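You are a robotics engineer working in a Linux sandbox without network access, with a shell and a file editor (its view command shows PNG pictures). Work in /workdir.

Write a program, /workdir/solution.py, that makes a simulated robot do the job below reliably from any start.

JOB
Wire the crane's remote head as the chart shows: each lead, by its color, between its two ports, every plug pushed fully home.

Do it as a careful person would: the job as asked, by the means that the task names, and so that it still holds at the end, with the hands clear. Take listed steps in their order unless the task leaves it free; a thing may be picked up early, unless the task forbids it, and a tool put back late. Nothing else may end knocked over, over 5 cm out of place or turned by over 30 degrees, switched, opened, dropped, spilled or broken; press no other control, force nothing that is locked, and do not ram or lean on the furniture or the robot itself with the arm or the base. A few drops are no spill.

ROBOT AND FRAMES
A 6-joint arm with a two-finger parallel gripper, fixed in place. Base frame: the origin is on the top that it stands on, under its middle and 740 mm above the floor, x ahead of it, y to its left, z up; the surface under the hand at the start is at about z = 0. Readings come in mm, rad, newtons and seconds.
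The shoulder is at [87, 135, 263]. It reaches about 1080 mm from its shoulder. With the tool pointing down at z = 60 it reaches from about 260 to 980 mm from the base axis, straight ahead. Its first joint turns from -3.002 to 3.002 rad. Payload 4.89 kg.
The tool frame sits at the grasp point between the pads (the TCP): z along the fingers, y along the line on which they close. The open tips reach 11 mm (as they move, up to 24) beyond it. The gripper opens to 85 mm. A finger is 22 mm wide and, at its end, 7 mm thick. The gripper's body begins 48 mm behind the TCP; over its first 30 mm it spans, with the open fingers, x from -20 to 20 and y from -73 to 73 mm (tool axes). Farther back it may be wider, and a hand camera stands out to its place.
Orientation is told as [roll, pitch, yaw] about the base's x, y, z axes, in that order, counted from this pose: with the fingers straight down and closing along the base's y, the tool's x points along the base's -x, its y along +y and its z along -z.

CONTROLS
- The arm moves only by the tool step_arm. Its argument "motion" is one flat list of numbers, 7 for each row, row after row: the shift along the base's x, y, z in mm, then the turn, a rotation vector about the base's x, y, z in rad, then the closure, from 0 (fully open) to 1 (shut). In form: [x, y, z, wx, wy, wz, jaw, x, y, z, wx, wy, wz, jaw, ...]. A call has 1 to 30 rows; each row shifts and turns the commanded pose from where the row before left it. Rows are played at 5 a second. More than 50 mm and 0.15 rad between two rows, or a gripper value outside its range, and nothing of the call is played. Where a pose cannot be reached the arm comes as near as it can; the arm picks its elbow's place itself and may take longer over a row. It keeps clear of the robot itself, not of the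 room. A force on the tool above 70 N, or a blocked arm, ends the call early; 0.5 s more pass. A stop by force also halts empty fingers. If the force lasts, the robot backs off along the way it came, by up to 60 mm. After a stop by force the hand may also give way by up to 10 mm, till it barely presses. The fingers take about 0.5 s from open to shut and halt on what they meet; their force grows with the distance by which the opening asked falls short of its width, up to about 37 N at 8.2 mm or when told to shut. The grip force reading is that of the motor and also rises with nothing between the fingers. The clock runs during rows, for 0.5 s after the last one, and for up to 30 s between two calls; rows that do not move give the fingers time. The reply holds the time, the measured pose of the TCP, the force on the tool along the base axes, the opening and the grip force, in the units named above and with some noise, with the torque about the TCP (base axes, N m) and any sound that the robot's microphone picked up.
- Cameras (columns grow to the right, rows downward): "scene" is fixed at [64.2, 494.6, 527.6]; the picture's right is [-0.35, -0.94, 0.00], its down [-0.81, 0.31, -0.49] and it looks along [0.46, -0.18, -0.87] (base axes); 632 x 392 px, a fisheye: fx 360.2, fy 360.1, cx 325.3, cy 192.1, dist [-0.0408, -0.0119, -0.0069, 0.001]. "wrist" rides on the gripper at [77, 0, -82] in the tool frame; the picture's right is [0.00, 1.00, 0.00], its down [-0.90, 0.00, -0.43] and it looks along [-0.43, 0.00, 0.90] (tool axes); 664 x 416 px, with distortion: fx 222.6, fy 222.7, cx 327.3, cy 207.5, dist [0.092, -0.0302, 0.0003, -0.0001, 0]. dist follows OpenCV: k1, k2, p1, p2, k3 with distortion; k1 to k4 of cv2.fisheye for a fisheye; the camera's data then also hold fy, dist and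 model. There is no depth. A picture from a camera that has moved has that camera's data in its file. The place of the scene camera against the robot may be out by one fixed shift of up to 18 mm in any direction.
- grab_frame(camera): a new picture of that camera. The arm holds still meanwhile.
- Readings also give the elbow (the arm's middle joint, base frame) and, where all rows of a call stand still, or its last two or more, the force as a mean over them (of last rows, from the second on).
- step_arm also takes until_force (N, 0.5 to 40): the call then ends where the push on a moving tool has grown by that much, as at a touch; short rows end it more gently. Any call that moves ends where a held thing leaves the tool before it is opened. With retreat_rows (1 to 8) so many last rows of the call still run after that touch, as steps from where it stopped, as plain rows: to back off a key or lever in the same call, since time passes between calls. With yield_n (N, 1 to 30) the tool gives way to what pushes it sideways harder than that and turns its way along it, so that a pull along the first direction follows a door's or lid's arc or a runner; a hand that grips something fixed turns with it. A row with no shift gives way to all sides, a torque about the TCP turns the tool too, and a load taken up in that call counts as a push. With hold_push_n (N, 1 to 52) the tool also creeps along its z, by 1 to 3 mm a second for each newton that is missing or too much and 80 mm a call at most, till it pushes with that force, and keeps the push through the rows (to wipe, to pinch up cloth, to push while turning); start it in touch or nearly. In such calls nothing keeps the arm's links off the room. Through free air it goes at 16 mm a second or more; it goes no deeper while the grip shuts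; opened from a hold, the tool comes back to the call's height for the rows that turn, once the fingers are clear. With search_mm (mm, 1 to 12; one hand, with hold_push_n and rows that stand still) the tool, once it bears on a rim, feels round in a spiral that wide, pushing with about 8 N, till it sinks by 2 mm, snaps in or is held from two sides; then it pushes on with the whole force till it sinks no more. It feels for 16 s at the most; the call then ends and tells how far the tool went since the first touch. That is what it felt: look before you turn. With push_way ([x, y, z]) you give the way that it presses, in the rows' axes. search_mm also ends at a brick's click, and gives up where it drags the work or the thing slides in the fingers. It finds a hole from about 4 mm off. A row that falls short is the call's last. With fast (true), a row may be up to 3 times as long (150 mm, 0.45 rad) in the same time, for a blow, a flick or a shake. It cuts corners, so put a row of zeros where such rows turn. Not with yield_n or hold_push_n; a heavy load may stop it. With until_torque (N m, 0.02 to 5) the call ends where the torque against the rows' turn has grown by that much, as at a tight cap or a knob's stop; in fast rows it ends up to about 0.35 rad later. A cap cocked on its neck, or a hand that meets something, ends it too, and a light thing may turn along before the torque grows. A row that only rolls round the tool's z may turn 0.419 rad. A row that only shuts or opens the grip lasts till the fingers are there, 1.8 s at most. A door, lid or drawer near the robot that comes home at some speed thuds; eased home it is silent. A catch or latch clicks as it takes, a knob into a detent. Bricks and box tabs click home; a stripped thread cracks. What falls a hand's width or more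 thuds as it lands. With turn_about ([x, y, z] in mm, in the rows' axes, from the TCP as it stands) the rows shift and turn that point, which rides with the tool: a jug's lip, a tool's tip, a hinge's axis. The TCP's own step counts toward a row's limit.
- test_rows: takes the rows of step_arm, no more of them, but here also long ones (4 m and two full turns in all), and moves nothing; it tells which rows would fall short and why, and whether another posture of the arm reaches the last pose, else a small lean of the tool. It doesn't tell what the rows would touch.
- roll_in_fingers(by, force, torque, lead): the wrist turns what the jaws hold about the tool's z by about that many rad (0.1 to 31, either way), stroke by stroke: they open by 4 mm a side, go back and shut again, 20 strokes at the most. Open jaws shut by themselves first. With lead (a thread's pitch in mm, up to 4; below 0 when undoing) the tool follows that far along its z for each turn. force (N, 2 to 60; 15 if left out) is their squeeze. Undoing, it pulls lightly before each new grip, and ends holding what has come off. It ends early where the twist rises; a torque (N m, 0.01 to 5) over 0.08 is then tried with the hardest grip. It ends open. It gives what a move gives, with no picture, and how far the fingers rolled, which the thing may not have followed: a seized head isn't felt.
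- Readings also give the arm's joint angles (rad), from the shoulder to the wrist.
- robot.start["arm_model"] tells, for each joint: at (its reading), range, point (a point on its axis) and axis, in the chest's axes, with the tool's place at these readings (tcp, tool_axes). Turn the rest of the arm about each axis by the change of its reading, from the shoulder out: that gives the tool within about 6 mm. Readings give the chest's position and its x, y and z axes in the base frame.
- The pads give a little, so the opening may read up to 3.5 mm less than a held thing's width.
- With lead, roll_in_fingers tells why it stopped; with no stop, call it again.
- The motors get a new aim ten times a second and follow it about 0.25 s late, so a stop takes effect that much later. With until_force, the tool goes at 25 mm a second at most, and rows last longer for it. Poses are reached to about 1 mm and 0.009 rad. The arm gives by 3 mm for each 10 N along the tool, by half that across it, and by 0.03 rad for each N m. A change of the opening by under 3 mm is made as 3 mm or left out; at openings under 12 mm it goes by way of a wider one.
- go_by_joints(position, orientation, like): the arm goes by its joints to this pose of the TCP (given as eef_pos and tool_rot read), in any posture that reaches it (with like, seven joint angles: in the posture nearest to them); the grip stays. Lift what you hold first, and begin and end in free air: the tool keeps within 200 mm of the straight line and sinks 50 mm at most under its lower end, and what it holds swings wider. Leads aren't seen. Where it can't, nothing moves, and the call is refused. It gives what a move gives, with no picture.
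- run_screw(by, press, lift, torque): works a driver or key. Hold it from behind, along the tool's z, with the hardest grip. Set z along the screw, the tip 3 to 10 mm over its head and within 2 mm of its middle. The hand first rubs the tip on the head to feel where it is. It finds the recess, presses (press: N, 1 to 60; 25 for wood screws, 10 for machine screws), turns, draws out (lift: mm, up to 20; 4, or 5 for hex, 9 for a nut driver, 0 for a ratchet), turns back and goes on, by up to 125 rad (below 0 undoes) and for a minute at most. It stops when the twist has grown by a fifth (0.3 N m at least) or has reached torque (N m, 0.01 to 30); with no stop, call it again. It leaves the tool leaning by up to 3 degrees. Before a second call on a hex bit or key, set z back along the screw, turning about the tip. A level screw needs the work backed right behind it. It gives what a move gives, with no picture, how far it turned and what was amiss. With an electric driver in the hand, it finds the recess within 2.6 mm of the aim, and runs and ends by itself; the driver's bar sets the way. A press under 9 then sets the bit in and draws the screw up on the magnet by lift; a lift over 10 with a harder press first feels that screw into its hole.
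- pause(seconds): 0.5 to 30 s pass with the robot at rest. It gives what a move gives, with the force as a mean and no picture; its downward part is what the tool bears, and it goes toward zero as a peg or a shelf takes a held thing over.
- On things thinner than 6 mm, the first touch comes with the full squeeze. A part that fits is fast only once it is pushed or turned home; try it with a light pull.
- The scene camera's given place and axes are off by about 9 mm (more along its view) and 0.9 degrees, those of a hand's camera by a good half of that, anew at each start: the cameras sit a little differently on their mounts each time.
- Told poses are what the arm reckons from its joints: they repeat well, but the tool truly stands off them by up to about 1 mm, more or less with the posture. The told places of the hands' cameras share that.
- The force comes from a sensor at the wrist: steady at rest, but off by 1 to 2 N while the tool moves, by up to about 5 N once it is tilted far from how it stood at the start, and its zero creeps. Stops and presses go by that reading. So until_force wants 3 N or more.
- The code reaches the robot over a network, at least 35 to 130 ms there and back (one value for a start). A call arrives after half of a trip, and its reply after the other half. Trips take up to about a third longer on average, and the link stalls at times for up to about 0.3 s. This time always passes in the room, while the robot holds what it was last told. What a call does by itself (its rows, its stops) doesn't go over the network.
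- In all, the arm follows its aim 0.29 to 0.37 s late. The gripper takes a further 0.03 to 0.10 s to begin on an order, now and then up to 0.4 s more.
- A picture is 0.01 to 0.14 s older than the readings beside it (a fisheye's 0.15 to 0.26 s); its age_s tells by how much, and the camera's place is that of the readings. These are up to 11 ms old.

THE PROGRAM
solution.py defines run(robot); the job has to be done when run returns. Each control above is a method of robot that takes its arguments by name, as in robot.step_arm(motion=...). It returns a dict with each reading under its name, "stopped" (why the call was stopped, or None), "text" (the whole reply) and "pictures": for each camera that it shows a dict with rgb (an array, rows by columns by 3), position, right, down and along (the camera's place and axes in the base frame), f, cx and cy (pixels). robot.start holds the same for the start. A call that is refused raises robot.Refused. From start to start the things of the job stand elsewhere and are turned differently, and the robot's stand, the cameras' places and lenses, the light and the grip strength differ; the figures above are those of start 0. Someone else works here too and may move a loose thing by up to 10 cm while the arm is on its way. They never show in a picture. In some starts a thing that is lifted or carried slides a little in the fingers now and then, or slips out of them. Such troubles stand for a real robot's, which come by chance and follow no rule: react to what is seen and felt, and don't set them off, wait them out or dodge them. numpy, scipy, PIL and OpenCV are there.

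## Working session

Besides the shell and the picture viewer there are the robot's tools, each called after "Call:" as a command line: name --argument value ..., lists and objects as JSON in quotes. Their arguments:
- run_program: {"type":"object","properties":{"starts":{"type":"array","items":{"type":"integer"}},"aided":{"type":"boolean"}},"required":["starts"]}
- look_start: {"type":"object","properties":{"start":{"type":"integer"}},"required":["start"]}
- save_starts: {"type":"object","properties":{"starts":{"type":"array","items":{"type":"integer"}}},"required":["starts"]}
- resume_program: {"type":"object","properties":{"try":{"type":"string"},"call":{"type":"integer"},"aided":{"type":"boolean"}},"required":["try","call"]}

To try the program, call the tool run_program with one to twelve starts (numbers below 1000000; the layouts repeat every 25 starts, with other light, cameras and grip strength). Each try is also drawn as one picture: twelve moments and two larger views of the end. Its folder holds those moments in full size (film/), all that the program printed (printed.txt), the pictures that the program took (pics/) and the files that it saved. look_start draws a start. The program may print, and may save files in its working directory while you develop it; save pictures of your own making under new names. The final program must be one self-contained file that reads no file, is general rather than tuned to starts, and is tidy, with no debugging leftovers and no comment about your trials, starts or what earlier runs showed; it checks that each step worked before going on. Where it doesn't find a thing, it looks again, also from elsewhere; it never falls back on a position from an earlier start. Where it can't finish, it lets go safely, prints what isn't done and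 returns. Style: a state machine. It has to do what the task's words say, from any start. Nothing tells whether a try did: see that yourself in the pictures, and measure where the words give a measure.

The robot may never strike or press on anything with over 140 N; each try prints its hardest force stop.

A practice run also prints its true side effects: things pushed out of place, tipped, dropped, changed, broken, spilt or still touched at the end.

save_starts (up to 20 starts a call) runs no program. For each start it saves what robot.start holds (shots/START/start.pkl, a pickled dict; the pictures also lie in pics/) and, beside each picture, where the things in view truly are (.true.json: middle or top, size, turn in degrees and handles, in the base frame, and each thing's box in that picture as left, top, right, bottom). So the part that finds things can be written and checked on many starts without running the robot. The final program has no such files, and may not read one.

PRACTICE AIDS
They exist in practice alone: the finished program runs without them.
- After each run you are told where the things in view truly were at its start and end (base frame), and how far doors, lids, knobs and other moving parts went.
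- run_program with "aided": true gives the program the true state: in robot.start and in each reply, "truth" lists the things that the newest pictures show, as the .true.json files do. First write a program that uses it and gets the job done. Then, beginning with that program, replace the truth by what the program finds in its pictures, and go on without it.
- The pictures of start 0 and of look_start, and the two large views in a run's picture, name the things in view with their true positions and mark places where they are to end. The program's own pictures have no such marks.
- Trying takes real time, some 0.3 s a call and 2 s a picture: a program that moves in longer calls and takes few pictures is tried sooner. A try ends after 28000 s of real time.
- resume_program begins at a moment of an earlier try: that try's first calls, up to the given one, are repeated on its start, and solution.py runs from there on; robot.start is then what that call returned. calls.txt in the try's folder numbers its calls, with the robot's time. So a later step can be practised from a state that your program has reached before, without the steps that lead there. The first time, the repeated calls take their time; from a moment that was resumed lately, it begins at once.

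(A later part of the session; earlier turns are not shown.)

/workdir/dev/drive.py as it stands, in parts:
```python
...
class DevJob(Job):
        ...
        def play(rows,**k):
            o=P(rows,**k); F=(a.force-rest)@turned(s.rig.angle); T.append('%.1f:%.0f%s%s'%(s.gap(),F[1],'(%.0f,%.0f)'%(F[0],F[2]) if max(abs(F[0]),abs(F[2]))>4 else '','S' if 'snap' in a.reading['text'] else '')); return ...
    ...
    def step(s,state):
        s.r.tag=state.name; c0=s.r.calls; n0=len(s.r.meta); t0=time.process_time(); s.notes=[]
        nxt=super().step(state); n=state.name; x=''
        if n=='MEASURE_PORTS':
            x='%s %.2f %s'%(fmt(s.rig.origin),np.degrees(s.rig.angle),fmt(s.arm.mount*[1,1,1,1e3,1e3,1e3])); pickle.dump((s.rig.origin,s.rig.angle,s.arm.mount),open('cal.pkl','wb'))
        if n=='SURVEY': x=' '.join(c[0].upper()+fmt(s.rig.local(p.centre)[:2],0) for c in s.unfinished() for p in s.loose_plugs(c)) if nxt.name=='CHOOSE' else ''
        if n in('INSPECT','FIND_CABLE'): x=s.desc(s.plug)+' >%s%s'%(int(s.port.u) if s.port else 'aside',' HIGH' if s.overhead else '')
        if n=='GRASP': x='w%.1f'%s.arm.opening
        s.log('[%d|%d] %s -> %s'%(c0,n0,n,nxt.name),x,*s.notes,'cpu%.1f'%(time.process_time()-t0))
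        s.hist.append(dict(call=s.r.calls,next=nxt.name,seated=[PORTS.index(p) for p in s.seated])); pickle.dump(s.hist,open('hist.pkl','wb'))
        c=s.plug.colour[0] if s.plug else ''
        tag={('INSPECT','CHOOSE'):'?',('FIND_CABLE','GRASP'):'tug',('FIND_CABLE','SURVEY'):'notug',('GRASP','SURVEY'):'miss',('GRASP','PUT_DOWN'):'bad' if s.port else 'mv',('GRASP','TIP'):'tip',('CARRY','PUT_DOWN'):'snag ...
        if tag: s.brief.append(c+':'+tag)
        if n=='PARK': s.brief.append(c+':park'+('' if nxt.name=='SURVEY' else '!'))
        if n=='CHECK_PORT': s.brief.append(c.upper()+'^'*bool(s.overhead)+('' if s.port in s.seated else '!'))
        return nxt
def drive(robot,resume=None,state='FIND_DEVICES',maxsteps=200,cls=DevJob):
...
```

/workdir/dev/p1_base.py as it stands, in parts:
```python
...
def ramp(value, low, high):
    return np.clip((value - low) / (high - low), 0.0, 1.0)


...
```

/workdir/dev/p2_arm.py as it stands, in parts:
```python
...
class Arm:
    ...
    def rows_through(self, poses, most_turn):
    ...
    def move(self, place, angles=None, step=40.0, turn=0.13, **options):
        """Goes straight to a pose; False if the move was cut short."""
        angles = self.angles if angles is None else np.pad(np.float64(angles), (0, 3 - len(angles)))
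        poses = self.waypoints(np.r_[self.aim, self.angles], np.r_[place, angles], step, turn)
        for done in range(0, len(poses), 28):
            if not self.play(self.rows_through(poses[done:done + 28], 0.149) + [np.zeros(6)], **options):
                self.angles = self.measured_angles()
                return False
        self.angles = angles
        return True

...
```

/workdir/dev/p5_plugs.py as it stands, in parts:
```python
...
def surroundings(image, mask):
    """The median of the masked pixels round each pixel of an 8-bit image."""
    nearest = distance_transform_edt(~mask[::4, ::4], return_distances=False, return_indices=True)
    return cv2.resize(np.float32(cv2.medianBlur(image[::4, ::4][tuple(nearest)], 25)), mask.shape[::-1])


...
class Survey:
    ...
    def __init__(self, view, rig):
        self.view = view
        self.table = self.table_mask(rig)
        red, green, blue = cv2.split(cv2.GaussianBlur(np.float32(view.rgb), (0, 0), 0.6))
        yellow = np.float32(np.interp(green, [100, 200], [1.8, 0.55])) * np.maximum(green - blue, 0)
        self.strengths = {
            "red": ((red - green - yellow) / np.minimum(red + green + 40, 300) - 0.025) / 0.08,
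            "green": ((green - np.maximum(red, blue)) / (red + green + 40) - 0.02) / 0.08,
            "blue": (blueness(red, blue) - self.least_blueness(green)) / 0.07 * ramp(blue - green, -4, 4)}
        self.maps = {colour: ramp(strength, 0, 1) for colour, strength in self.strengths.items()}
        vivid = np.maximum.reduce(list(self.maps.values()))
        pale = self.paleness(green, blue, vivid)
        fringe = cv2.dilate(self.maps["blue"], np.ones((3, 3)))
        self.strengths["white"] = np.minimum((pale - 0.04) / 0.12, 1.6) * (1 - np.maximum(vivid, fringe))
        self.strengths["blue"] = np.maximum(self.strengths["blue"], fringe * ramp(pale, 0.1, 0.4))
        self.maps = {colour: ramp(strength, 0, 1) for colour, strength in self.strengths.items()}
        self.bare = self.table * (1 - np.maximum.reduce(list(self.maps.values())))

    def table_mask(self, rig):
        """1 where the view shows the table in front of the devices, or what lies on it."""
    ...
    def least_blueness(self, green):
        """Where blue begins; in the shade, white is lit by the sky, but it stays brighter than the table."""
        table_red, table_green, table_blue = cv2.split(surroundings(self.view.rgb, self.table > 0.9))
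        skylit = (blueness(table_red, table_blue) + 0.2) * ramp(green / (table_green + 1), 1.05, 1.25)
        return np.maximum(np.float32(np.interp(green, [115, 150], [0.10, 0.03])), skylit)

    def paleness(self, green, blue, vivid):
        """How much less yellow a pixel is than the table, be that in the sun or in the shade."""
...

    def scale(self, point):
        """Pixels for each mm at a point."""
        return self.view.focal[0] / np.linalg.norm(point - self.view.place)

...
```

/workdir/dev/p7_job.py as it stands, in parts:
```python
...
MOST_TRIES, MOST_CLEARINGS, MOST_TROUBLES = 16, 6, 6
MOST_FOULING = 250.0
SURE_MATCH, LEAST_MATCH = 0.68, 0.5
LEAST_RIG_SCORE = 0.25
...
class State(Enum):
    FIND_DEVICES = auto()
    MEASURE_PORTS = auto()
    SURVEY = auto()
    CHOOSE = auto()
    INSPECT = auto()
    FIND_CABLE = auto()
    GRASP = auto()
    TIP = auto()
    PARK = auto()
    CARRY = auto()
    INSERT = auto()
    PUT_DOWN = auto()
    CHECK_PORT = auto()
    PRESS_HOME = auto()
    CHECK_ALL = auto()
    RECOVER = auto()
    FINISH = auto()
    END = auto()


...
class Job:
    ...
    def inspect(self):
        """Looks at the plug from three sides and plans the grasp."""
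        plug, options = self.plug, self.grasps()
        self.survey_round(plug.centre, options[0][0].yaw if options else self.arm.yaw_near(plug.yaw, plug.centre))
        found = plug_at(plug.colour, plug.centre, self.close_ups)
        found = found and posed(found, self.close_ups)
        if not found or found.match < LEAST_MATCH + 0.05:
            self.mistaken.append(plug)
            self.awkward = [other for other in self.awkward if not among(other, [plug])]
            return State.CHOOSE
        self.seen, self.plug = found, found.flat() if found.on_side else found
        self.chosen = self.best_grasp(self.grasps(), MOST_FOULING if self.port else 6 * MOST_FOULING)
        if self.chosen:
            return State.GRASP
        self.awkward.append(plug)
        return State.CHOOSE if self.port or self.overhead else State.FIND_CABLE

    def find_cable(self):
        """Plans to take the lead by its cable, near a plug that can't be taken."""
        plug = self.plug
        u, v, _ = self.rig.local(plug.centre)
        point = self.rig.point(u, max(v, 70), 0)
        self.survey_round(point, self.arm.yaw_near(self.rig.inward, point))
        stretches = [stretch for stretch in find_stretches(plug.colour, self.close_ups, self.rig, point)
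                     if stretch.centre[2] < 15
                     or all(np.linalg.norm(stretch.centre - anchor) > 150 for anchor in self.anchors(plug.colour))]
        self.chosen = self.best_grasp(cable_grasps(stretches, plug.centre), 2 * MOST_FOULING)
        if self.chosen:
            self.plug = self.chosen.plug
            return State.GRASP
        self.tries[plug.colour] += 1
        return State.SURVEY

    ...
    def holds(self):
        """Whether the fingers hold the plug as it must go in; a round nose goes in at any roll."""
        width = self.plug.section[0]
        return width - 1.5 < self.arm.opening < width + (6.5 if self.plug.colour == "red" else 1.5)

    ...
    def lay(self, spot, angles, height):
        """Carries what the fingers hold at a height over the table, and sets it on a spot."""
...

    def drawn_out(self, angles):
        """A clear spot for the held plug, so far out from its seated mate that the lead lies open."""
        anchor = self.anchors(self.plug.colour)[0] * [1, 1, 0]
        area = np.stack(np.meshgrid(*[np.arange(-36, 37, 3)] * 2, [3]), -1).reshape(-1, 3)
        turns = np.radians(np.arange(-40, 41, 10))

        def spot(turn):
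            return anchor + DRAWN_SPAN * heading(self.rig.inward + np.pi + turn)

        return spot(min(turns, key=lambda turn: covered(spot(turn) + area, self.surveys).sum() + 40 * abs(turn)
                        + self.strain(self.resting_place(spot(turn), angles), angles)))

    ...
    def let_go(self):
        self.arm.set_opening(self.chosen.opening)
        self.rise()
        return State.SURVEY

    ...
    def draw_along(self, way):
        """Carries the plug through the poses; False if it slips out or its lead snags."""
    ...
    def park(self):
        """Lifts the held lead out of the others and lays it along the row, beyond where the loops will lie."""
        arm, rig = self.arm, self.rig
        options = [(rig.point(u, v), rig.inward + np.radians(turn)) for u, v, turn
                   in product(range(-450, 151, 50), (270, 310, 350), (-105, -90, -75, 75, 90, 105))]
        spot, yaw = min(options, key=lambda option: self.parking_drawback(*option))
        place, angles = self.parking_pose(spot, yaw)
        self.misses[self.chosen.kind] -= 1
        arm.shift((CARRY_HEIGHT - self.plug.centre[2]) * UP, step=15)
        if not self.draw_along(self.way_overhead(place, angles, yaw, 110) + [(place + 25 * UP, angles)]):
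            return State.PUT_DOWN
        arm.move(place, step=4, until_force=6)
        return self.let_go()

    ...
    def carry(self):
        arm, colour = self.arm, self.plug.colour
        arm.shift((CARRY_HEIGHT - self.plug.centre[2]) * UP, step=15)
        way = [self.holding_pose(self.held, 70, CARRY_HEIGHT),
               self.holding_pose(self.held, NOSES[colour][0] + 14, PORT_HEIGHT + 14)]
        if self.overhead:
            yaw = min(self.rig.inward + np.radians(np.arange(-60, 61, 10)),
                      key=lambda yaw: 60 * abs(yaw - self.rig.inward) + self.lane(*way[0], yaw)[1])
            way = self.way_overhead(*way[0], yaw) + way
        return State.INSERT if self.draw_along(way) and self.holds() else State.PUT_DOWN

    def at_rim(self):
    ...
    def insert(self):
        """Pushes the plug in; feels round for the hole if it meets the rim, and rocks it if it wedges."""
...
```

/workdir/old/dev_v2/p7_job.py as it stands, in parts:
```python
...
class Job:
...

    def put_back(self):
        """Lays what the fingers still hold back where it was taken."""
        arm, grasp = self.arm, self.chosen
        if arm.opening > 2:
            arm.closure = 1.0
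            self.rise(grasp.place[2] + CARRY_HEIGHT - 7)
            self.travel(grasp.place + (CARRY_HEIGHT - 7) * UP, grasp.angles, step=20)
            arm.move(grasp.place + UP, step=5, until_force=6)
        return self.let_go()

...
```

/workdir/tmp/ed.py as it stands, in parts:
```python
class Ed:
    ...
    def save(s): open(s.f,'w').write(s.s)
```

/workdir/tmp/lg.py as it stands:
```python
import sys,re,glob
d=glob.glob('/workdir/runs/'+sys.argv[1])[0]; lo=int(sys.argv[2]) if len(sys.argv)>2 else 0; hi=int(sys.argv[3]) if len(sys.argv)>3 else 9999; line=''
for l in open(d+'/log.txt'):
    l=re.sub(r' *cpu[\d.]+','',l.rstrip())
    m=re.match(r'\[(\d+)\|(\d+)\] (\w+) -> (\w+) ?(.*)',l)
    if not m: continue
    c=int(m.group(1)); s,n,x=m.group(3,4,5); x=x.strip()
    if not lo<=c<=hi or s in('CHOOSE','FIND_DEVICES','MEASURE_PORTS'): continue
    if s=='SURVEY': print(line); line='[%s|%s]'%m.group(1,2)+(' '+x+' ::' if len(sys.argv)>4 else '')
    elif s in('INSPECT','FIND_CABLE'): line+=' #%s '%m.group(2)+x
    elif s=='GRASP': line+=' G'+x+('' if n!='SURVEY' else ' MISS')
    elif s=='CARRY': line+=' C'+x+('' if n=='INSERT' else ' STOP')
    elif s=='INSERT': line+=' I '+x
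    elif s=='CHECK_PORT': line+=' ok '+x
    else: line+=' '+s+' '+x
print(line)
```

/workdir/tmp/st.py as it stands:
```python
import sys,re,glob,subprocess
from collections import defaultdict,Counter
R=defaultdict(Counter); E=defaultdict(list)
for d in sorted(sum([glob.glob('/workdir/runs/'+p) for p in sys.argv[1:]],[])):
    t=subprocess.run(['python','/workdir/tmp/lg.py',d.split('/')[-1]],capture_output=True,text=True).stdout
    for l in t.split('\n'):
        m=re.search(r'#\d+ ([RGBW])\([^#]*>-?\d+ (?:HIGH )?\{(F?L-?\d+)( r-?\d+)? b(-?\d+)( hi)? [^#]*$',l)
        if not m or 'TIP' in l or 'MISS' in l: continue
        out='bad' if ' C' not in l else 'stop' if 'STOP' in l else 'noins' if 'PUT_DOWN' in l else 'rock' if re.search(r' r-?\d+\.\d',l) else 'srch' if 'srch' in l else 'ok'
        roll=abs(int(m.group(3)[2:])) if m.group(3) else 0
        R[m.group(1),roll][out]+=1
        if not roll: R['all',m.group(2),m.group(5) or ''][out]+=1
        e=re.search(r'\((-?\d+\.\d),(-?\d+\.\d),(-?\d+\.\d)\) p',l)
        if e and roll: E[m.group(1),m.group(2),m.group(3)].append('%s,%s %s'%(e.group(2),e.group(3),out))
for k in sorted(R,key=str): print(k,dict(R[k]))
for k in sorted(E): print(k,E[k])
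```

View /workdir/tmp/g.png

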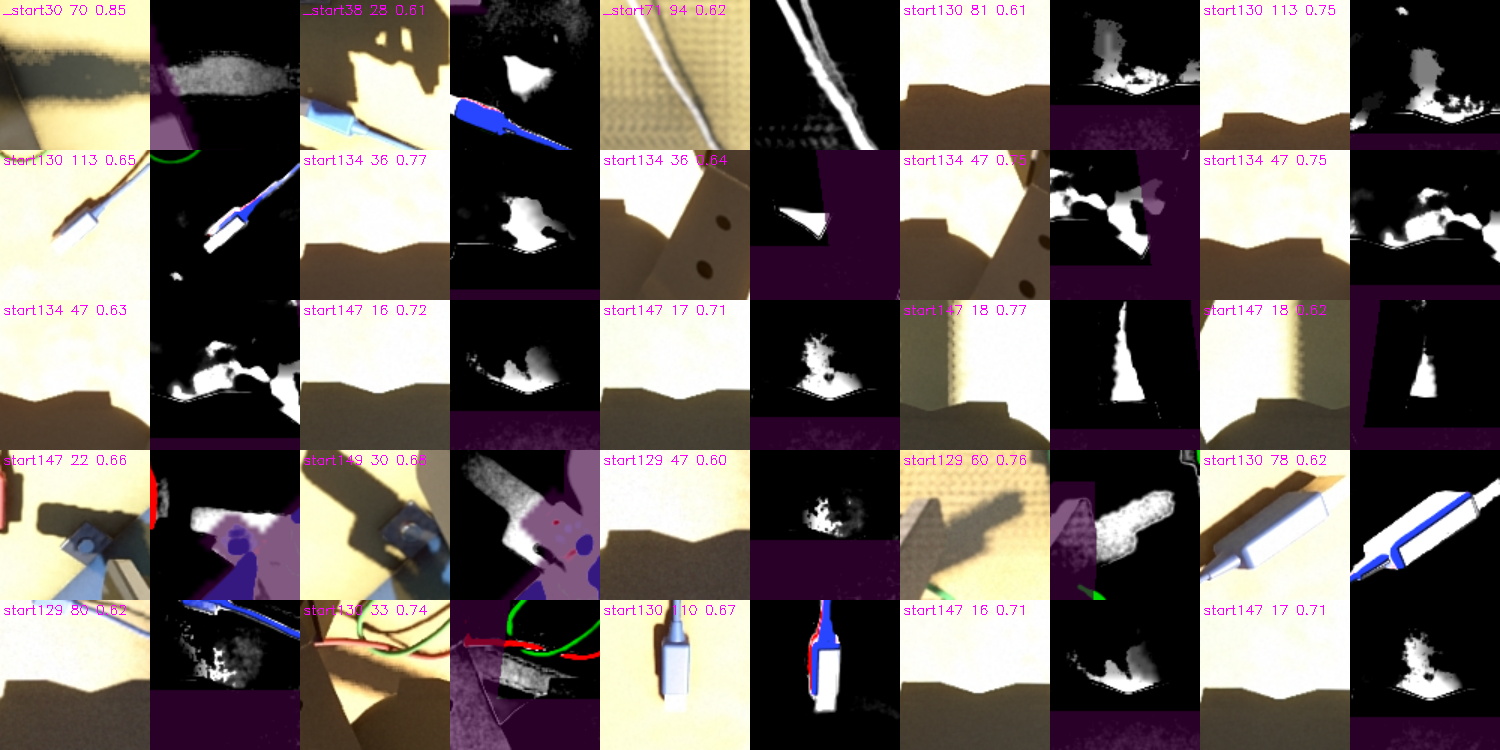

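```bash
cd /workdir && cat > tmp/e1.py <<'E'
from tmp.ed import Ed
e=Ed('dev/p5_plugs.py')
e.sub('''        self.table = self.table_mask(rig)
''','''        self.table = self.table_mask(rig)
        self.ground = cv2.split(surroundings(view.rgb, self.table > 0.9))
''')
e.sub("        pale = self.paleness(green, blue, vivid)\n","        pale = np.maximum(self.paleness(green, blue, vivid), 0.2 * self.outshines(blue))\n")
e.sub("        table_red, table_green, table_blue = cv2.split(surroundings(self.view.rgb, self.table > 0.9))\n","        table_red, table_green, table_blue = self.ground\n")
e.sub('''    def scale(self, point):''','''    def outshines(self, blue):
        """1 where a pixel is pure white and the table round it, though it may glare, is not."""
        headroom = np.maximum(254 - self.ground[2], 1)
        return ramp((blue - self.ground[2]) / headroom, 0.7, 0.95) * ramp(headroom, 8, 16)

    def scale(self, point):''')
e.save()
e=Ed('dev/p2_arm.py')
e.sub('''        """Goes straight to a pose; False if the move was cut short."""''','''        """Goes straight to a pose; False if the move was cut short.

        A long turn that heeds the force is made in parts, since the sensor's zero shifts with it.
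        """''')
e.sub('''        for done in range(0, len(poses), 28):
            if not self.play(self.rows_through(poses[done:done + 28], 0.149) + [np.zeros(6)], **options):''','''        count = 6 if "until_force" in options and np.abs(angles - self.angles).sum() > 0.8 else 28
        for done in range(0, len(poses), count):
            if not self.play(self.rows_through(poses[done:done + count], 0.149) + [np.zeros(6)], **options):''')
e.save()
e=Ed('dev/p7_job.py')
e.sub("MOST_FOULING = 250.0\n","PLUGGING_FOULING, CABLE_FOULING, MOVING_FOULING = 160.0, 500.0, 1500.0  # the most, in cubic mm\n")
e.sub("MOST_FOULING if self.port else 6 * MOST_FOULING)","PLUGGING_FOULING if self.port else MOVING_FOULING)")
e.sub("2 * MOST_FOULING)","CABLE_FOULING)")
e.sub('''    PUT_DOWN = auto()
''','''    PUT_DOWN = auto()
    PUT_BACK = auto()
''')
e.sub('''    def drawn_out(self, angles):''','''    def put_back(self):
        """Lays a plug where it was taken from, as its lead has slack for that."""
        if self.arm.opening > 3:
            self.lay(self.plug.centre, (self.held.yaw, self.held.lean, self.held.roll), 40)
        return self.let_go()

    def drawn_out(self, angles):''')
e.sub('''[(place + 25 * UP, angles)]):
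            return State.PUT_DOWN''','''[(place + 25 * UP, angles)]):
            return State.PUT_BACK''')
e.sub('''        return State.INSERT if self.draw_along(way) and self.holds() else State.PUT_DOWN
''','''        if not self.draw_along(way):
            return State.PUT_BACK
        return State.INSERT if self.holds() else State.PUT_DOWN
''')
e.save()
e=Ed('dev/drive.py')
e.sub("('CARRY','PUT_DOWN'):'snag' if s.snagged else 'lost',","('CARRY','PUT_DOWN'):'slid',('CARRY','PUT_BACK'):'snag' if s.snagged else 'lost',")
e.save()
E
python -c "
import sys; sys.path.insert(0,'/workdir')
exec(open('tmp/e1.py').read())"; python -c "import sys; sys.path.insert(0,'/workdir'); import dev.drive"
```

```text
(no output)
```

Call:
run_program --starts '[200,202,206,209,212,213,216,218,224,239]' --aided true

```text
start 200: the program ran to its end; ended at 875 s after 578 calls; force stops 0; side effects: none; picture: runs/044_start200/film.png
truly, at the start (base frame, mm): red lead middle [781.0, 295.0, 3.0]; red plug middle [678.0, 346.0, 7.0], turned 77.0 degrees; red plug middle [666.0, 295.0, 7.0], turned 77.0 degrees; green lead middle [726.0, 426.0, 3.0]; green plug middle [598.0, 457.0, 7.0], turned 88.0 degrees; green plug middle [596.0, 405.0, 7.0], turned 88.0 degrees; blue lead middle [378.0, 549.0, 3.0]; blue plug middle [500.0, 499.0, 7.0], turned -124.0 degrees; blue plug middle [471.0, 456.0, 7.0], turned -124.0 degrees; white lead middle [336.0, 318.0, 3.0]; white plug middle [447.0, 347.0, 7.0], turned -89.0 degrees; white plug middle [449.0, 295.0, 7.0], turned -89.0 degrees; wiring chart middle [520.0, -18.0, 183.0], turned -180.0 degrees
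truly, at the end (base frame, mm): red lead middle [752.0, 350.0, 22.0]; red plug middle [700.0, 242.0, 40.0], turned -180.0 degrees; red plug middle [805.0, 242.0, 40.0], turned 180.0 degrees; green lead middle [564.0, 362.0, 20.0]; green plug middle [485.0, 240.0, 40.0], turned 180.0 degrees; green plug middle [640.0, 240.0, 40.0], turned -180.0 degrees; blue lead middle [502.0, 362.0, 21.0]; blue plug middle [580.0, 240.0, 40.0], turned -180.0 degrees; blue plug middle [425.0, 240.0, 40.0], turned 180.0 degrees; white lead middle [309.0, 348.0, 18.0]; white plug middle [365.0, 242.0, 40.0], turned -180.0 degrees; white plug middle [250.0, 242.0, 39.0], turned 180.0 degrees
R R w:lost srch rock w:noins w:? W^ W g:lost G G B B | 8 {'left the': 3}

start 202: the program ran to its end; ended at 976 s after 631 calls; force stops 0; side effects: none; picture: runs/044_start202/film.png
truly, at the start (base frame, mm): red lead middle [760.0, 303.0, 4.0]; red plug middle [663.0, 363.0, 7.0], turned 72.0 degrees; red plug middle [645.0, 313.0, 7.0], turned 71.0 degrees; green lead middle [649.0, 358.0, 3.0]; green plug middle [538.0, 429.0, 7.0], turned 69.0 degrees; green plug middle [520.0, 380.0, 7.0], turned 69.0 degrees; blue lead middle [312.0, 393.0, 4.0]; blue plug middle [427.0, 451.0, 7.0], turned -77.0 degrees; blue plug middle [445.0, 402.0, 7.0], turned -73.0 degrees; white lead middle [270.0, 358.0, 4.0]; white plug middle [382.0, 320.0, 7.0], turned -117.0 degrees; white plug middle [352.0, 281.0, 7.0], turned -120.0 degrees; wiring chart middle [520.0, -18.0, 183.0], turned -180.0 degrees
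truly, at the end (base frame, mm): red lead middle [752.0, 350.0, 23.0]; red plug middle [700.0, 242.0, 40.0], turned -180.0 degrees; red plug middle [805.0, 242.0, 40.0], turned -180.0 degrees; green lead middle [563.0, 362.0, 20.0]; green plug middle [485.0, 240.0, 40.0], turned 180.0 degrees; green plug middle [640.0, 240.0, 40.0], turned -180.0 degrees; blue lead middle [499.0, 361.0, 19.0]; blue plug middle [580.0, 240.0, 40.0], turned -180.0 degrees; blue plug middle [425.0, 240.0, 40.0], turned 180.0 degrees; white lead middle [319.0, 348.0, 18.0]; white plug middle [365.0, 242.0, 40.0], turned -180.0 degrees; white plug middle [250.0, 243.0, 39.0], turned 180.0 degrees
R R hook W^ w:? W G G b:bad B feel-275:0 b:POPPED w:miss w:? w:tug w:mv w:bad W B | 8 {'pop': 1}

start 206: the program ran to its end; ended at 778 s after 510 calls; force stops 0; side effects: none; picture: runs/044_start206/film.png
truly, at the start (base frame, mm): red lead middle [823.0, -366.0, 3.0]; red plug middle [720.0, -315.0, 7.0], turned 77.0 degrees; red plug middle [708.0, -365.0, 7.0], turned 77.0 degrees; green lead middle [603.0, -272.0, 3.0]; green plug middle [565.0, -152.0, 7.0], turned 20.0 degrees; green plug middle [516.0, -170.0, 7.0], turned 20.0 degrees; blue lead middle [547.0, 113.0, 3.0]; blue plug middle [612.0, -1.0, 7.0], turned -162.0 degrees; blue plug middle [563.0, -17.0, 7.0], turned -162.0 degrees; white lead middle [411.0, 11.0, 3.0]; white plug middle [507.0, -53.0, 7.0], turned -137.0 degrees; white plug middle [469.0, -88.0, 7.0], turned -137.0 degrees
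truly, at the end (base frame, mm): red lead middle [744.0, -320.0, 22.0]; red plug middle [630.0, -360.0, 40.0], turned 135.0 degrees; green lead middle [611.0, -172.0, 20.0]; green plug middle [477.0, -209.0, 40.0], turned 135.0 degrees; green plug middle [586.0, -319.0, 40.0], turned 135.0 degrees; blue lead middle [575.0, -134.0, 21.0]; blue plug middle [544.0, -276.0, 40.0], turned 135.0 degrees; blue plug middle [434.0, -166.0, 40.0], turned 135.0 degrees; white lead middle [429.0, -6.0, 21.0]; white plug middle [393.0, -122.0, 40.0], turned 135.0 degrees; white plug middle [313.0, -41.0, 40.0], turned 135.0 degrees
R R rock w:noins W W srch G G B B | 8 {}

start 209: the program ran to its end; ended at 752 s after 468 calls; force stops 0; side effects: none; picture: runs/044_start209/film.png
truly, at the start (base frame, mm): red lead middle [259.0, -840.0, 12.0]; red plug middle [317.0, -756.0, 6.0], turned -37.0 degrees; red plug middle [276.0, -724.0, 6.0], turned -37.0 degrees; green lead middle [370.0, -769.0, 3.0]; green plug middle [462.0, -676.0, 7.0], turned -33.0 degrees; green plug middle [419.0, -647.0, 7.0], turned -33.0 degrees; blue lead middle [396.0, -440.0, 3.0]; blue plug middle [335.0, -504.0, 7.0], turned 170.0 degrees; blue plug middle [284.0, -495.0, 7.0], turned 170.0 degrees; white lead middle [359.0, -318.0, 3.0]; white plug middle [358.0, -433.0, 6.0], turned 166.0 degrees; white plug middle [308.0, -421.0, 6.0], turned 166.0 degrees; wiring chart middle [-19.0, -570.0, 183.0], turned 90.0 degrees
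truly, at the end (base frame, mm): red lead middle [347.0, -788.0, 23.0]; red plug middle [241.0, -750.0, 40.0], turned 90.0 degrees; red plug middle [241.0, -855.0, 40.0], turned 35.0 degrees; green lead middle [361.0, -618.0, 19.0]; green plug middle [239.0, -535.0, 40.0], turned 90.0 degrees; green plug middle [239.0, -690.0, 40.0], turned 90.0 degrees; blue lead middle [267.0, -590.0, 27.0]; blue plug middle [239.0, -630.0, 40.0], turned 90.0 degrees; blue plug middle [240.0, -475.0, 40.0], turned 90.0 degrees; white lead middle [349.0, -357.0, 20.0]; white plug middle [242.0, -415.0, 40.0], turned 90.0 degrees; white plug middle [242.0, -300.0, 39.0], turned 90.0 degrees
hook R^ R W W srch rock B B G G | 8 {}

start 212: the program ran to its end; ended at 736 s after 473 calls; force stops 0; side effects: none; picture: runs/044_start212/film.png
truly, at the start (base frame, mm): red lead middle [189.0, -778.0, 3.0]; red plug middle [256.0, -686.0, 7.0], turned -26.0 degrees; red plug middle [209.0, -663.0, 7.0], turned -26.0 degrees; green lead middle [295.0, -681.0, 3.0]; green plug middle [319.0, -554.0, 7.0], turned -4.0 degrees; green plug middle [268.0, -551.0, 7.0], turned -4.0 degrees; blue lead middle [436.0, -482.0, 3.0]; blue plug middle [428.0, -613.0, 7.0], turned 165.0 degrees; blue plug middle [377.0, -599.0, 7.0], turned 165.0 degrees; white lead middle [223.0, -293.0, 3.0]; white plug middle [224.0, -408.0, 7.0], turned 167.0 degrees; white plug middle [173.0, -397.0, 7.0], turned 167.0 degrees
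truly, at the end (base frame, mm): red lead middle [250.0, -798.0, 22.0]; red plug middle [141.0, -750.0, 40.0], turned 90.0 degrees; red plug middle [141.0, -855.0, 40.0], turned 90.0 degrees; green lead middle [262.0, -609.0, 20.0]; green plug middle [139.0, -535.0, 40.0], turned 90.0 degrees; green plug middle [139.0, -690.0, 40.0], turned 90.0 degrees; blue lead middle [262.0, -552.0, 21.0]; blue plug middle [139.0, -630.0, 40.0], turned 90.0 degrees; blue plug middle [140.0, -475.0, 40.0], turned 90.0 degrees; white lead middle [249.0, -357.0, 21.0]; white plug middle [142.0, -415.0, 40.0], turned 90.0 degrees; white plug middle [142.0, -300.0, 39.0], turned 90.0 degrees
rock R R W W G G rock B B | 8 {}

start 213: the program ran to its end; ended at 1150 s after 698 calls; force stops 0; side effects: none; picture: runs/044_start213/film.png
truly, at the start (base frame, mm): red lead middle [330.0, -723.0, 3.0]; red plug middle [362.0, -613.0, 7.0], turned -3.0 degrees; red plug middle [310.0, -610.0, 7.0], turned -3.0 degrees; green lead middle [520.0, -769.0, 3.0]; green plug middle [493.0, -640.0, 7.0], turned 23.0 degrees; green plug middle [445.0, -661.0, 7.0], turned 23.0 degrees; blue lead middle [393.0, -356.0, 4.0]; blue plug middle [362.0, -477.0, 7.0], turned 150.0 degrees; blue plug middle [323.0, -471.0, 7.0], turned 160.0 degrees; white lead middle [434.0, -450.0, 5.0]; white plug middle [468.0, -565.0, 7.0], turned -175.0 degrees; white plug middle [416.0, -557.0, 7.0], turned -173.0 degrees; wiring chart middle [-19.0, -570.0, 183.0], turned 90.0 degrees
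truly, at the end (base frame, mm): red lead middle [350.0, -801.0, 23.0]; red plug middle [241.0, -750.0, 40.0], turned 90.0 degrees; red plug middle [241.0, -855.0, 40.0], turned 91.0 degrees; green lead middle [348.0, -613.0, 21.0]; green plug middle [239.0, -690.0, 40.0], turned 90.0 degrees; green plug middle [239.0, -535.0, 40.0], turned 90.0 degrees; blue lead middle [361.0, -554.0, 18.0]; blue plug middle [239.0, -630.0, 40.0], turned 90.0 degrees; blue plug middle [239.0, -475.0, 40.0], turned 90.0 degrees; white lead middle [348.0, -358.0, 20.0]; white plug middle [242.0, -415.0, 40.0], turned 90.0 degrees; white plug middle [242.0, -300.0, 40.0], turned 90.0 degrees
R R hook W^ w:? w:miss feel-390:0 w:tug w:mv W hook B^ B g:? g:miss g:? g:miss g:? g:? g:tug g:mv G^ G | 8 {}

start 216: the program ran to its end; ended at 809 s after 514 calls; force stops 0; side effects: none; picture: runs/044_start216/film.png
truly, at the start (base frame, mm): red lead middle [279.0, -851.0, 3.0]; red plug middle [296.0, -737.0, 7.0], turned 4.0 degrees; red plug middle [244.0, -741.0, 7.0], turned 4.0 degrees; green lead middle [293.0, -686.0, 3.0]; green plug middle [291.0, -590.0, 7.0], turned -24.0 degrees; green plug middle [243.0, -569.0, 7.0], turned -24.0 degrees; blue lead middle [419.0, -366.0, 3.0]; blue plug middle [409.0, -497.0, 7.0], turned 164.0 degrees; blue plug middle [359.0, -483.0, 7.0], turned 164.0 degrees; white lead middle [282.0, -395.0, 3.0]; white plug middle [308.0, -507.0, 7.0], turned 180.0 degrees; white plug middle [256.0, -506.0, 7.0], turned 180.0 degrees
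truly, at the end (base frame, mm): red lead middle [298.0, -802.0, 23.0]; red plug middle [189.0, -750.0, 41.0], turned 90.0 degrees; red plug middle [189.0, -855.0, 40.0], turned 90.0 degrees; green lead middle [301.0, -585.0, 20.0]; green plug middle [187.0, -535.0, 40.0], turned 90.0 degrees; green plug middle [187.0, -690.0, 40.0], turned 90.0 degrees; blue lead middle [310.0, -551.0, 21.0]; blue plug middle [187.0, -630.0, 40.0], turned 90.0 degrees; blue plug middle [187.0, -475.0, 40.0], turned 90.0 degrees; white lead middle [297.0, -357.0, 20.0]; white plug middle [189.0, -415.0, 40.0], turned 90.0 degrees; white plug middle [190.0, -300.0, 39.0], turned 90.0 degrees
R R srch w:noins W W srch rock G G B B | 8 {}

start 218: the program ran to its end; ended at 655 s after 449 calls; force stops 0; side effects: none; picture: runs/044_start218/film.png
truly, at the start (base frame, mm): red lead middle [787.0, -411.0, 3.0]; red plug middle [708.0, -327.0, 7.0], turned 56.0 degrees; red plug middle [679.0, -370.0, 7.0], turned 56.0 degrees; green lead middle [846.0, -283.0, 3.0]; green plug middle [784.0, -167.0, 7.0], turned 39.0 degrees; green plug middle [744.0, -200.0, 7.0], turned 39.0 degrees; blue lead middle [668.0, 53.0, 3.0]; blue plug middle [722.0, -67.0, 7.0], turned -167.0 degrees; blue plug middle [672.0, -79.0, 7.0], turned -167.0 degrees; white lead middle [508.0, -57.0, 3.0]; white plug middle [616.0, -96.0, 7.0], turned -123.0 degrees; white plug middle [588.0, -140.0, 7.0], turned -123.0 degrees
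truly, at the end (base frame, mm): red lead middle [745.0, -321.0, 22.0]; red plug middle [630.0, -360.0, 40.0], turned 135.0 degrees; red plug middle [704.0, -434.0, 40.0], turned 135.0 degrees; green lead middle [620.0, -179.0, 19.0]; green plug middle [477.0, -209.0, 40.0], turned 135.0 degrees; green plug middle [587.0, -319.0, 40.0], turned 135.0 degrees; blue lead middle [575.0, -134.0, 21.0]; blue plug middle [544.0, -276.0, 40.0], turned 135.0 degrees; blue plug middle [434.0, -166.0, 40.0], turned 135.0 degrees; white lead middle [429.0, -6.0, 20.0]; white plug middle [394.0, -123.0, 39.0], turned 135.0 degrees; white plug middle [312.0, -41.0, 40.0], turned 135.0 degrees
R R W W G G B B | 8 {}

start 224: the program ran to its end; ended at 707 s after 452 calls; force stops 0; side effects: none; picture: runs/044_start224/film.png
truly, at the start (base frame, mm): red lead middle [819.0, -398.0, 3.0]; red plug middle [733.0, -321.0, 7.0], turned 61.0 degrees; red plug middle [708.0, -367.0, 7.0], turned 61.0 degrees; green lead middle [835.0, -257.0, 3.0]; green plug middle [775.0, -140.0, 7.0], turned 39.0 degrees; green plug middle [734.0, -172.0, 7.0], turned 39.0 degrees; blue lead middle [533.0, 15.0, 3.0]; blue plug middle [637.0, -66.0, 7.0], turned -139.0 degrees; blue plug middle [598.0, -100.0, 7.0], turned -139.0 degrees; white lead middle [495.0, -65.0, 3.0]; white plug middle [573.0, -150.0, 7.0], turned -151.0 degrees; white plug middle [528.0, -175.0, 7.0], turned -151.0 degrees; wiring chart middle [331.0, -431.0, 183.0], turned 135.0 degrees
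truly, at the end (base frame, mm): red lead middle [744.0, -320.0, 22.0]; red plug middle [630.0, -360.0, 40.0], turned 135.0 degrees; red plug middle [704.0, -434.0, 40.0], turned 135.0 degrees; green lead middle [620.0, -178.0, 21.0]; green plug middle [477.0, -209.0, 40.0], turned 135.0 degrees; green plug middle [587.0, -319.0, 40.0], turned 135.0 degrees; blue lead middle [575.0, -135.0, 20.0]; blue plug middle [544.0, -276.0, 40.0], turned 135.0 degrees; blue plug middle [435.0, -167.0, 40.0], turned 135.0 degrees; white lead middle [429.0, -6.0, 20.0]; white plug middle [394.0, -122.0, 39.0], turned 135.0 degrees; white plug middle [313.0, -41.0, 39.0], turned 134.0 degrees
R R rock W W B B G G | 8 {}

start 239: the program ran to its end; ended at 719 s after 455 calls; force stops 0; side effects: none; picture: runs/044_start239/film.png
truly, at the start (base frame, mm): red lead middle [393.0, -731.0, 3.0]; red plug middle [358.0, -622.0, 7.0], turned 31.0 degrees; red plug middle [313.0, -648.0, 7.0], turned 30.0 degrees; green lead middle [394.0, -804.0, 5.0]; green plug middle [481.0, -706.0, 7.0], turned -29.0 degrees; green plug middle [437.0, -679.0, 7.0], turned -32.0 degrees; blue lead middle [426.0, -487.0, 3.0]; blue plug middle [452.0, -615.0, 7.0], turned -180.0 degrees; blue plug middle [400.0, -615.0, 7.0], turned -180.0 degrees; white lead middle [346.0, -322.0, 3.0]; white plug middle [327.0, -435.0, 7.0], turned 157.0 degrees; white plug middle [279.0, -414.0, 7.0], turned 157.0 degrees
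truly, at the end (base frame, mm): red lead middle [350.0, -803.0, 22.0]; green lead middle [362.0, -614.0, 21.0]; green plug middle [239.0, -535.0, 40.0], turned 90.0 degrees; green plug middle [239.0, -690.0, 40.0], turned 90.0 degrees; blue lead middle [361.0, -551.0, 20.0]; blue plug middle [239.0, -630.0, 40.0], turned 90.0 degrees; blue plug middle [239.0, -475.0, 40.0], turned 90.0 degrees; white lead middle [349.0, -357.0, 21.0]; white plug middle [241.0, -415.0, 40.0], turned 90.0 degrees; white plug middle [241.0, -300.0, 40.0], turned 90.0 degrees
R R srch W W B B G G | 8 {}
```

```bash
cd /workdir && ls && ls dev tmp old && wc -l dev/p*.py && python tmp/st.py '044*'
```

```text
dev
old
pics
runs
shots
solution.py
start0
tmp
dev:
__pycache__
drive.py
lib.py
p1_base.py
p2_arm.py
p3_rig.py
p4_ports.py
p5_plugs.py
p6_hand.py
p7_job.py
xa.py
xb.py

old:
dev038
dev040
dev043
dev_v2
sol_034.py

tmp:
a1.py
a2.py
a3.py
a4.py
a5.py
a6.py
a7.py
a8.py
a9.py
b1.py
b2.py
b3.py
b4.py
b5.py
b6.py
b7.py
build.sh
c1.py
c2.py
c3.py
c4.py
c9.py
cal.pkl
cal0.npy
cam.py
cs.npy
cs.py
cs2.py
d1.py
d2.py
d3.py
dep.py
e1.py
ed.py
fl.py
fl2.py
fr.py
g.png
g1.png
g2.png
gl.py
gl2.py
grid.py
lay.py
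lg.py
m0.png
m1.png
m2.png
m3.png
m4.png
mont.py
mont2.py
mos.py
pk.txt
plan.py
plan2.py
pm.py
se.py
seat.py
sol_drive.py
sol_roll.py
st.py
sv.py
t1.py
t2.py
t3.py
t4.py
t5.py
top.py
tr.py
tr2.py
trace_proto.py
v.py
wv.py
  111 dev/p1_base.py
  127 dev/p2_arm.py
   67 dev/p3_rig.py
  104 dev/p4_ports.py
  313 dev/p5_plugs.py
  207 dev/p6_hand.py
  746 dev/p7_job.py
 1675 total
('B', 0) {'ok': 18, 'rock': 1}
('B', 13) {'rock': 1}
('G', 0) {'stop': 1, 'ok': 18}
('G', 7) {'srch': 1, 'rock': 1}
('R', 0) {'ok': 16, 'rock': 1}
('R', 13) {'ok': 1}
('R', 7) {'ok': 2}
('W', 0) {'ok': 16}
('W', 13) {'noins': 1, 'ok': 1}
('W', 7) {'stop': 1, 'ok': 2, 'rock': 1, 'srch': 1}
('all', 'FL-18', ' hi') {'ok': 1}
('all', 'FL-18', '') {'ok': 4}
('all', 'FL-33', ' hi') {'ok': 2}
('all', 'FL-33', '') {'ok': 23, 'stop': 1}
('all', 'FL0', '') {'rock': 1}
('all', 'L0', '') {'ok': 28, 'rock': 1}
('all', 'L20', ' hi') {'ok': 1}
('all', 'L20', '') {'ok': 9}
('B', 'L20', ' r-13') ['1.8,-0.1 rock']
('G', 'FL0', ' r-7') ['-0.8,0.2 srch', '-0.5,-0.0 rock']
('R', 'FL-18', ' r-7') ['-0.3,0.1 ok']
('R', 'FL-33', ' r-13') ['-1.8,-0.2 ok']
('R', 'FL-33', ' r-7') ['0.2,0.4 ok']
('W', 'L0', ' r-13') ['-0.1,0.1 noins']
('W', 'L0', ' r-7') ['-1.1,-0.5 ok', '0.1,-0.5 rock']
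('W', 'L20', ' r-13') ['0.7,-0.4 ok']
('W', 'L20', ' r-7') ['0.5,-0.1 ok', '0.2,-0.7 srch']
```

```bash
cd /workdir && python tmp/lg.py 044_start213 | cut -c1-200 | head -150
```

```text
[33|16] #20 R(-74,79,7) h-94 m0.87 >165 {FL-18 b2 op28 sw94 f0 c10} Gw13.3 C(1.3,-0.3,0.6) p0 I 1.2:10S ok 
[77|26] #29 R(-54,135,7) h-72 m0.85 >60 {FL-33 b0 op28 sw72 f0 c82} Gw13.3 C(1.1,0.2,0.3) p0 I 0.6:10S ok 
[115|35] #39 W(-129,237,7) h94 m0.92 >-275 HIGH {L0 b4 op36 sw-94 f0 c75} Gw20.8 Clane(-135,333)>(-275,90) (0.3,0.5,0.4) p1 I -0.8:10S ok 
[160|45] #54 W(-267,17,7) h-117 m0.65 p-3 ERR(-1,7,-34) dy-117 tp0 >-390 {none of 168} #57 W(-271,10,26) h-165 m0.66 p5 ERR(5,4,-14) dy-165 tp0 >aside {FL25 b-14 op36 f31 c8} Gw36.4 MISS
[202|61] #70 Wc(-329,185,14) h-2 >aside {L0 b0 op22 f18 c56} Gw0.0 PUT_DOWN to(-229,185)
[243|73] #82 W(-161,356,7) h166 m0.87 >-390 {FL-33 b0 op36 sw194 f0 c31} Gw20.8 C(1.0,0.3,0.2) p0 I 0.4:16 ok 
[296|88] #93 B(-128,195,7) h64 m0.83 >-60 HIGH {L0 b4 op30 sw-64 f2 c48} Gw15.2 Clane(-240,305)>(-60,90) (0.4,-0.3,0.2) p0 I 0.4:9S ok 
[342|99] #102 B(-214,246,7) h-85 m0.86 >-215 {FL-33 b0 op30 sw85 f0 c115} Gw15.2 C(2.6,0.5,0.6) p1 I 1.6:13 ok 
[381|108] #117 G(-35,214,7) h-66 m0.77 >0 HIGH {none of 224} #120 G(-35,214,7) h-66 m0.77 >aside {FL-25 r19 b18 op24 f212 c94} Gw24.1 MISS
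[420|124] #133 G(-44,232,10) h-17 m0.57 p14 ERR(-0,9,3) dy46 tp0 >0 HIGH {none of 496} #136 G(-44,233,9) h-17 m0.56 p15 ERR(-0,9,1) dy46 tp0 >aside {L0 r19 b18 op30 f37 c95} Gw30.0 MISS
[460|140] #153 G(-34,210,7) h-66 m0.82 >0 {none of 224} #156 G(-40,222,7) h-18 m0.57 p10 ERR(3,9,-0) dy34 tp0 >-155 HIGH {none of 376} #159 Gc(-16,254,6) h-52 >aside {FL0 b0 op22 f19 c112} Gw2.9 PUT_D
[517|162] #167 G(-42,133,7) h-51 m0.87 >0 HIGH {L20 b2 op30 sw51 f0 c44} Gw15.2 Clane(-180,311)>(0,96) (0.3,0.1,0.4) p0 I -0.0:17 ok 
[566|173] #176 G(-100,235,7) h-123 m0.85 p-1 >-155 {FL-33 b0 op30 sw123 f0 c81} Gw15.2 C(1.2,-0.0,0.7) p1 I 1.1:10S ok 
[606|182] PRESS_HOME  CHECK_ALL  FINISH 
```

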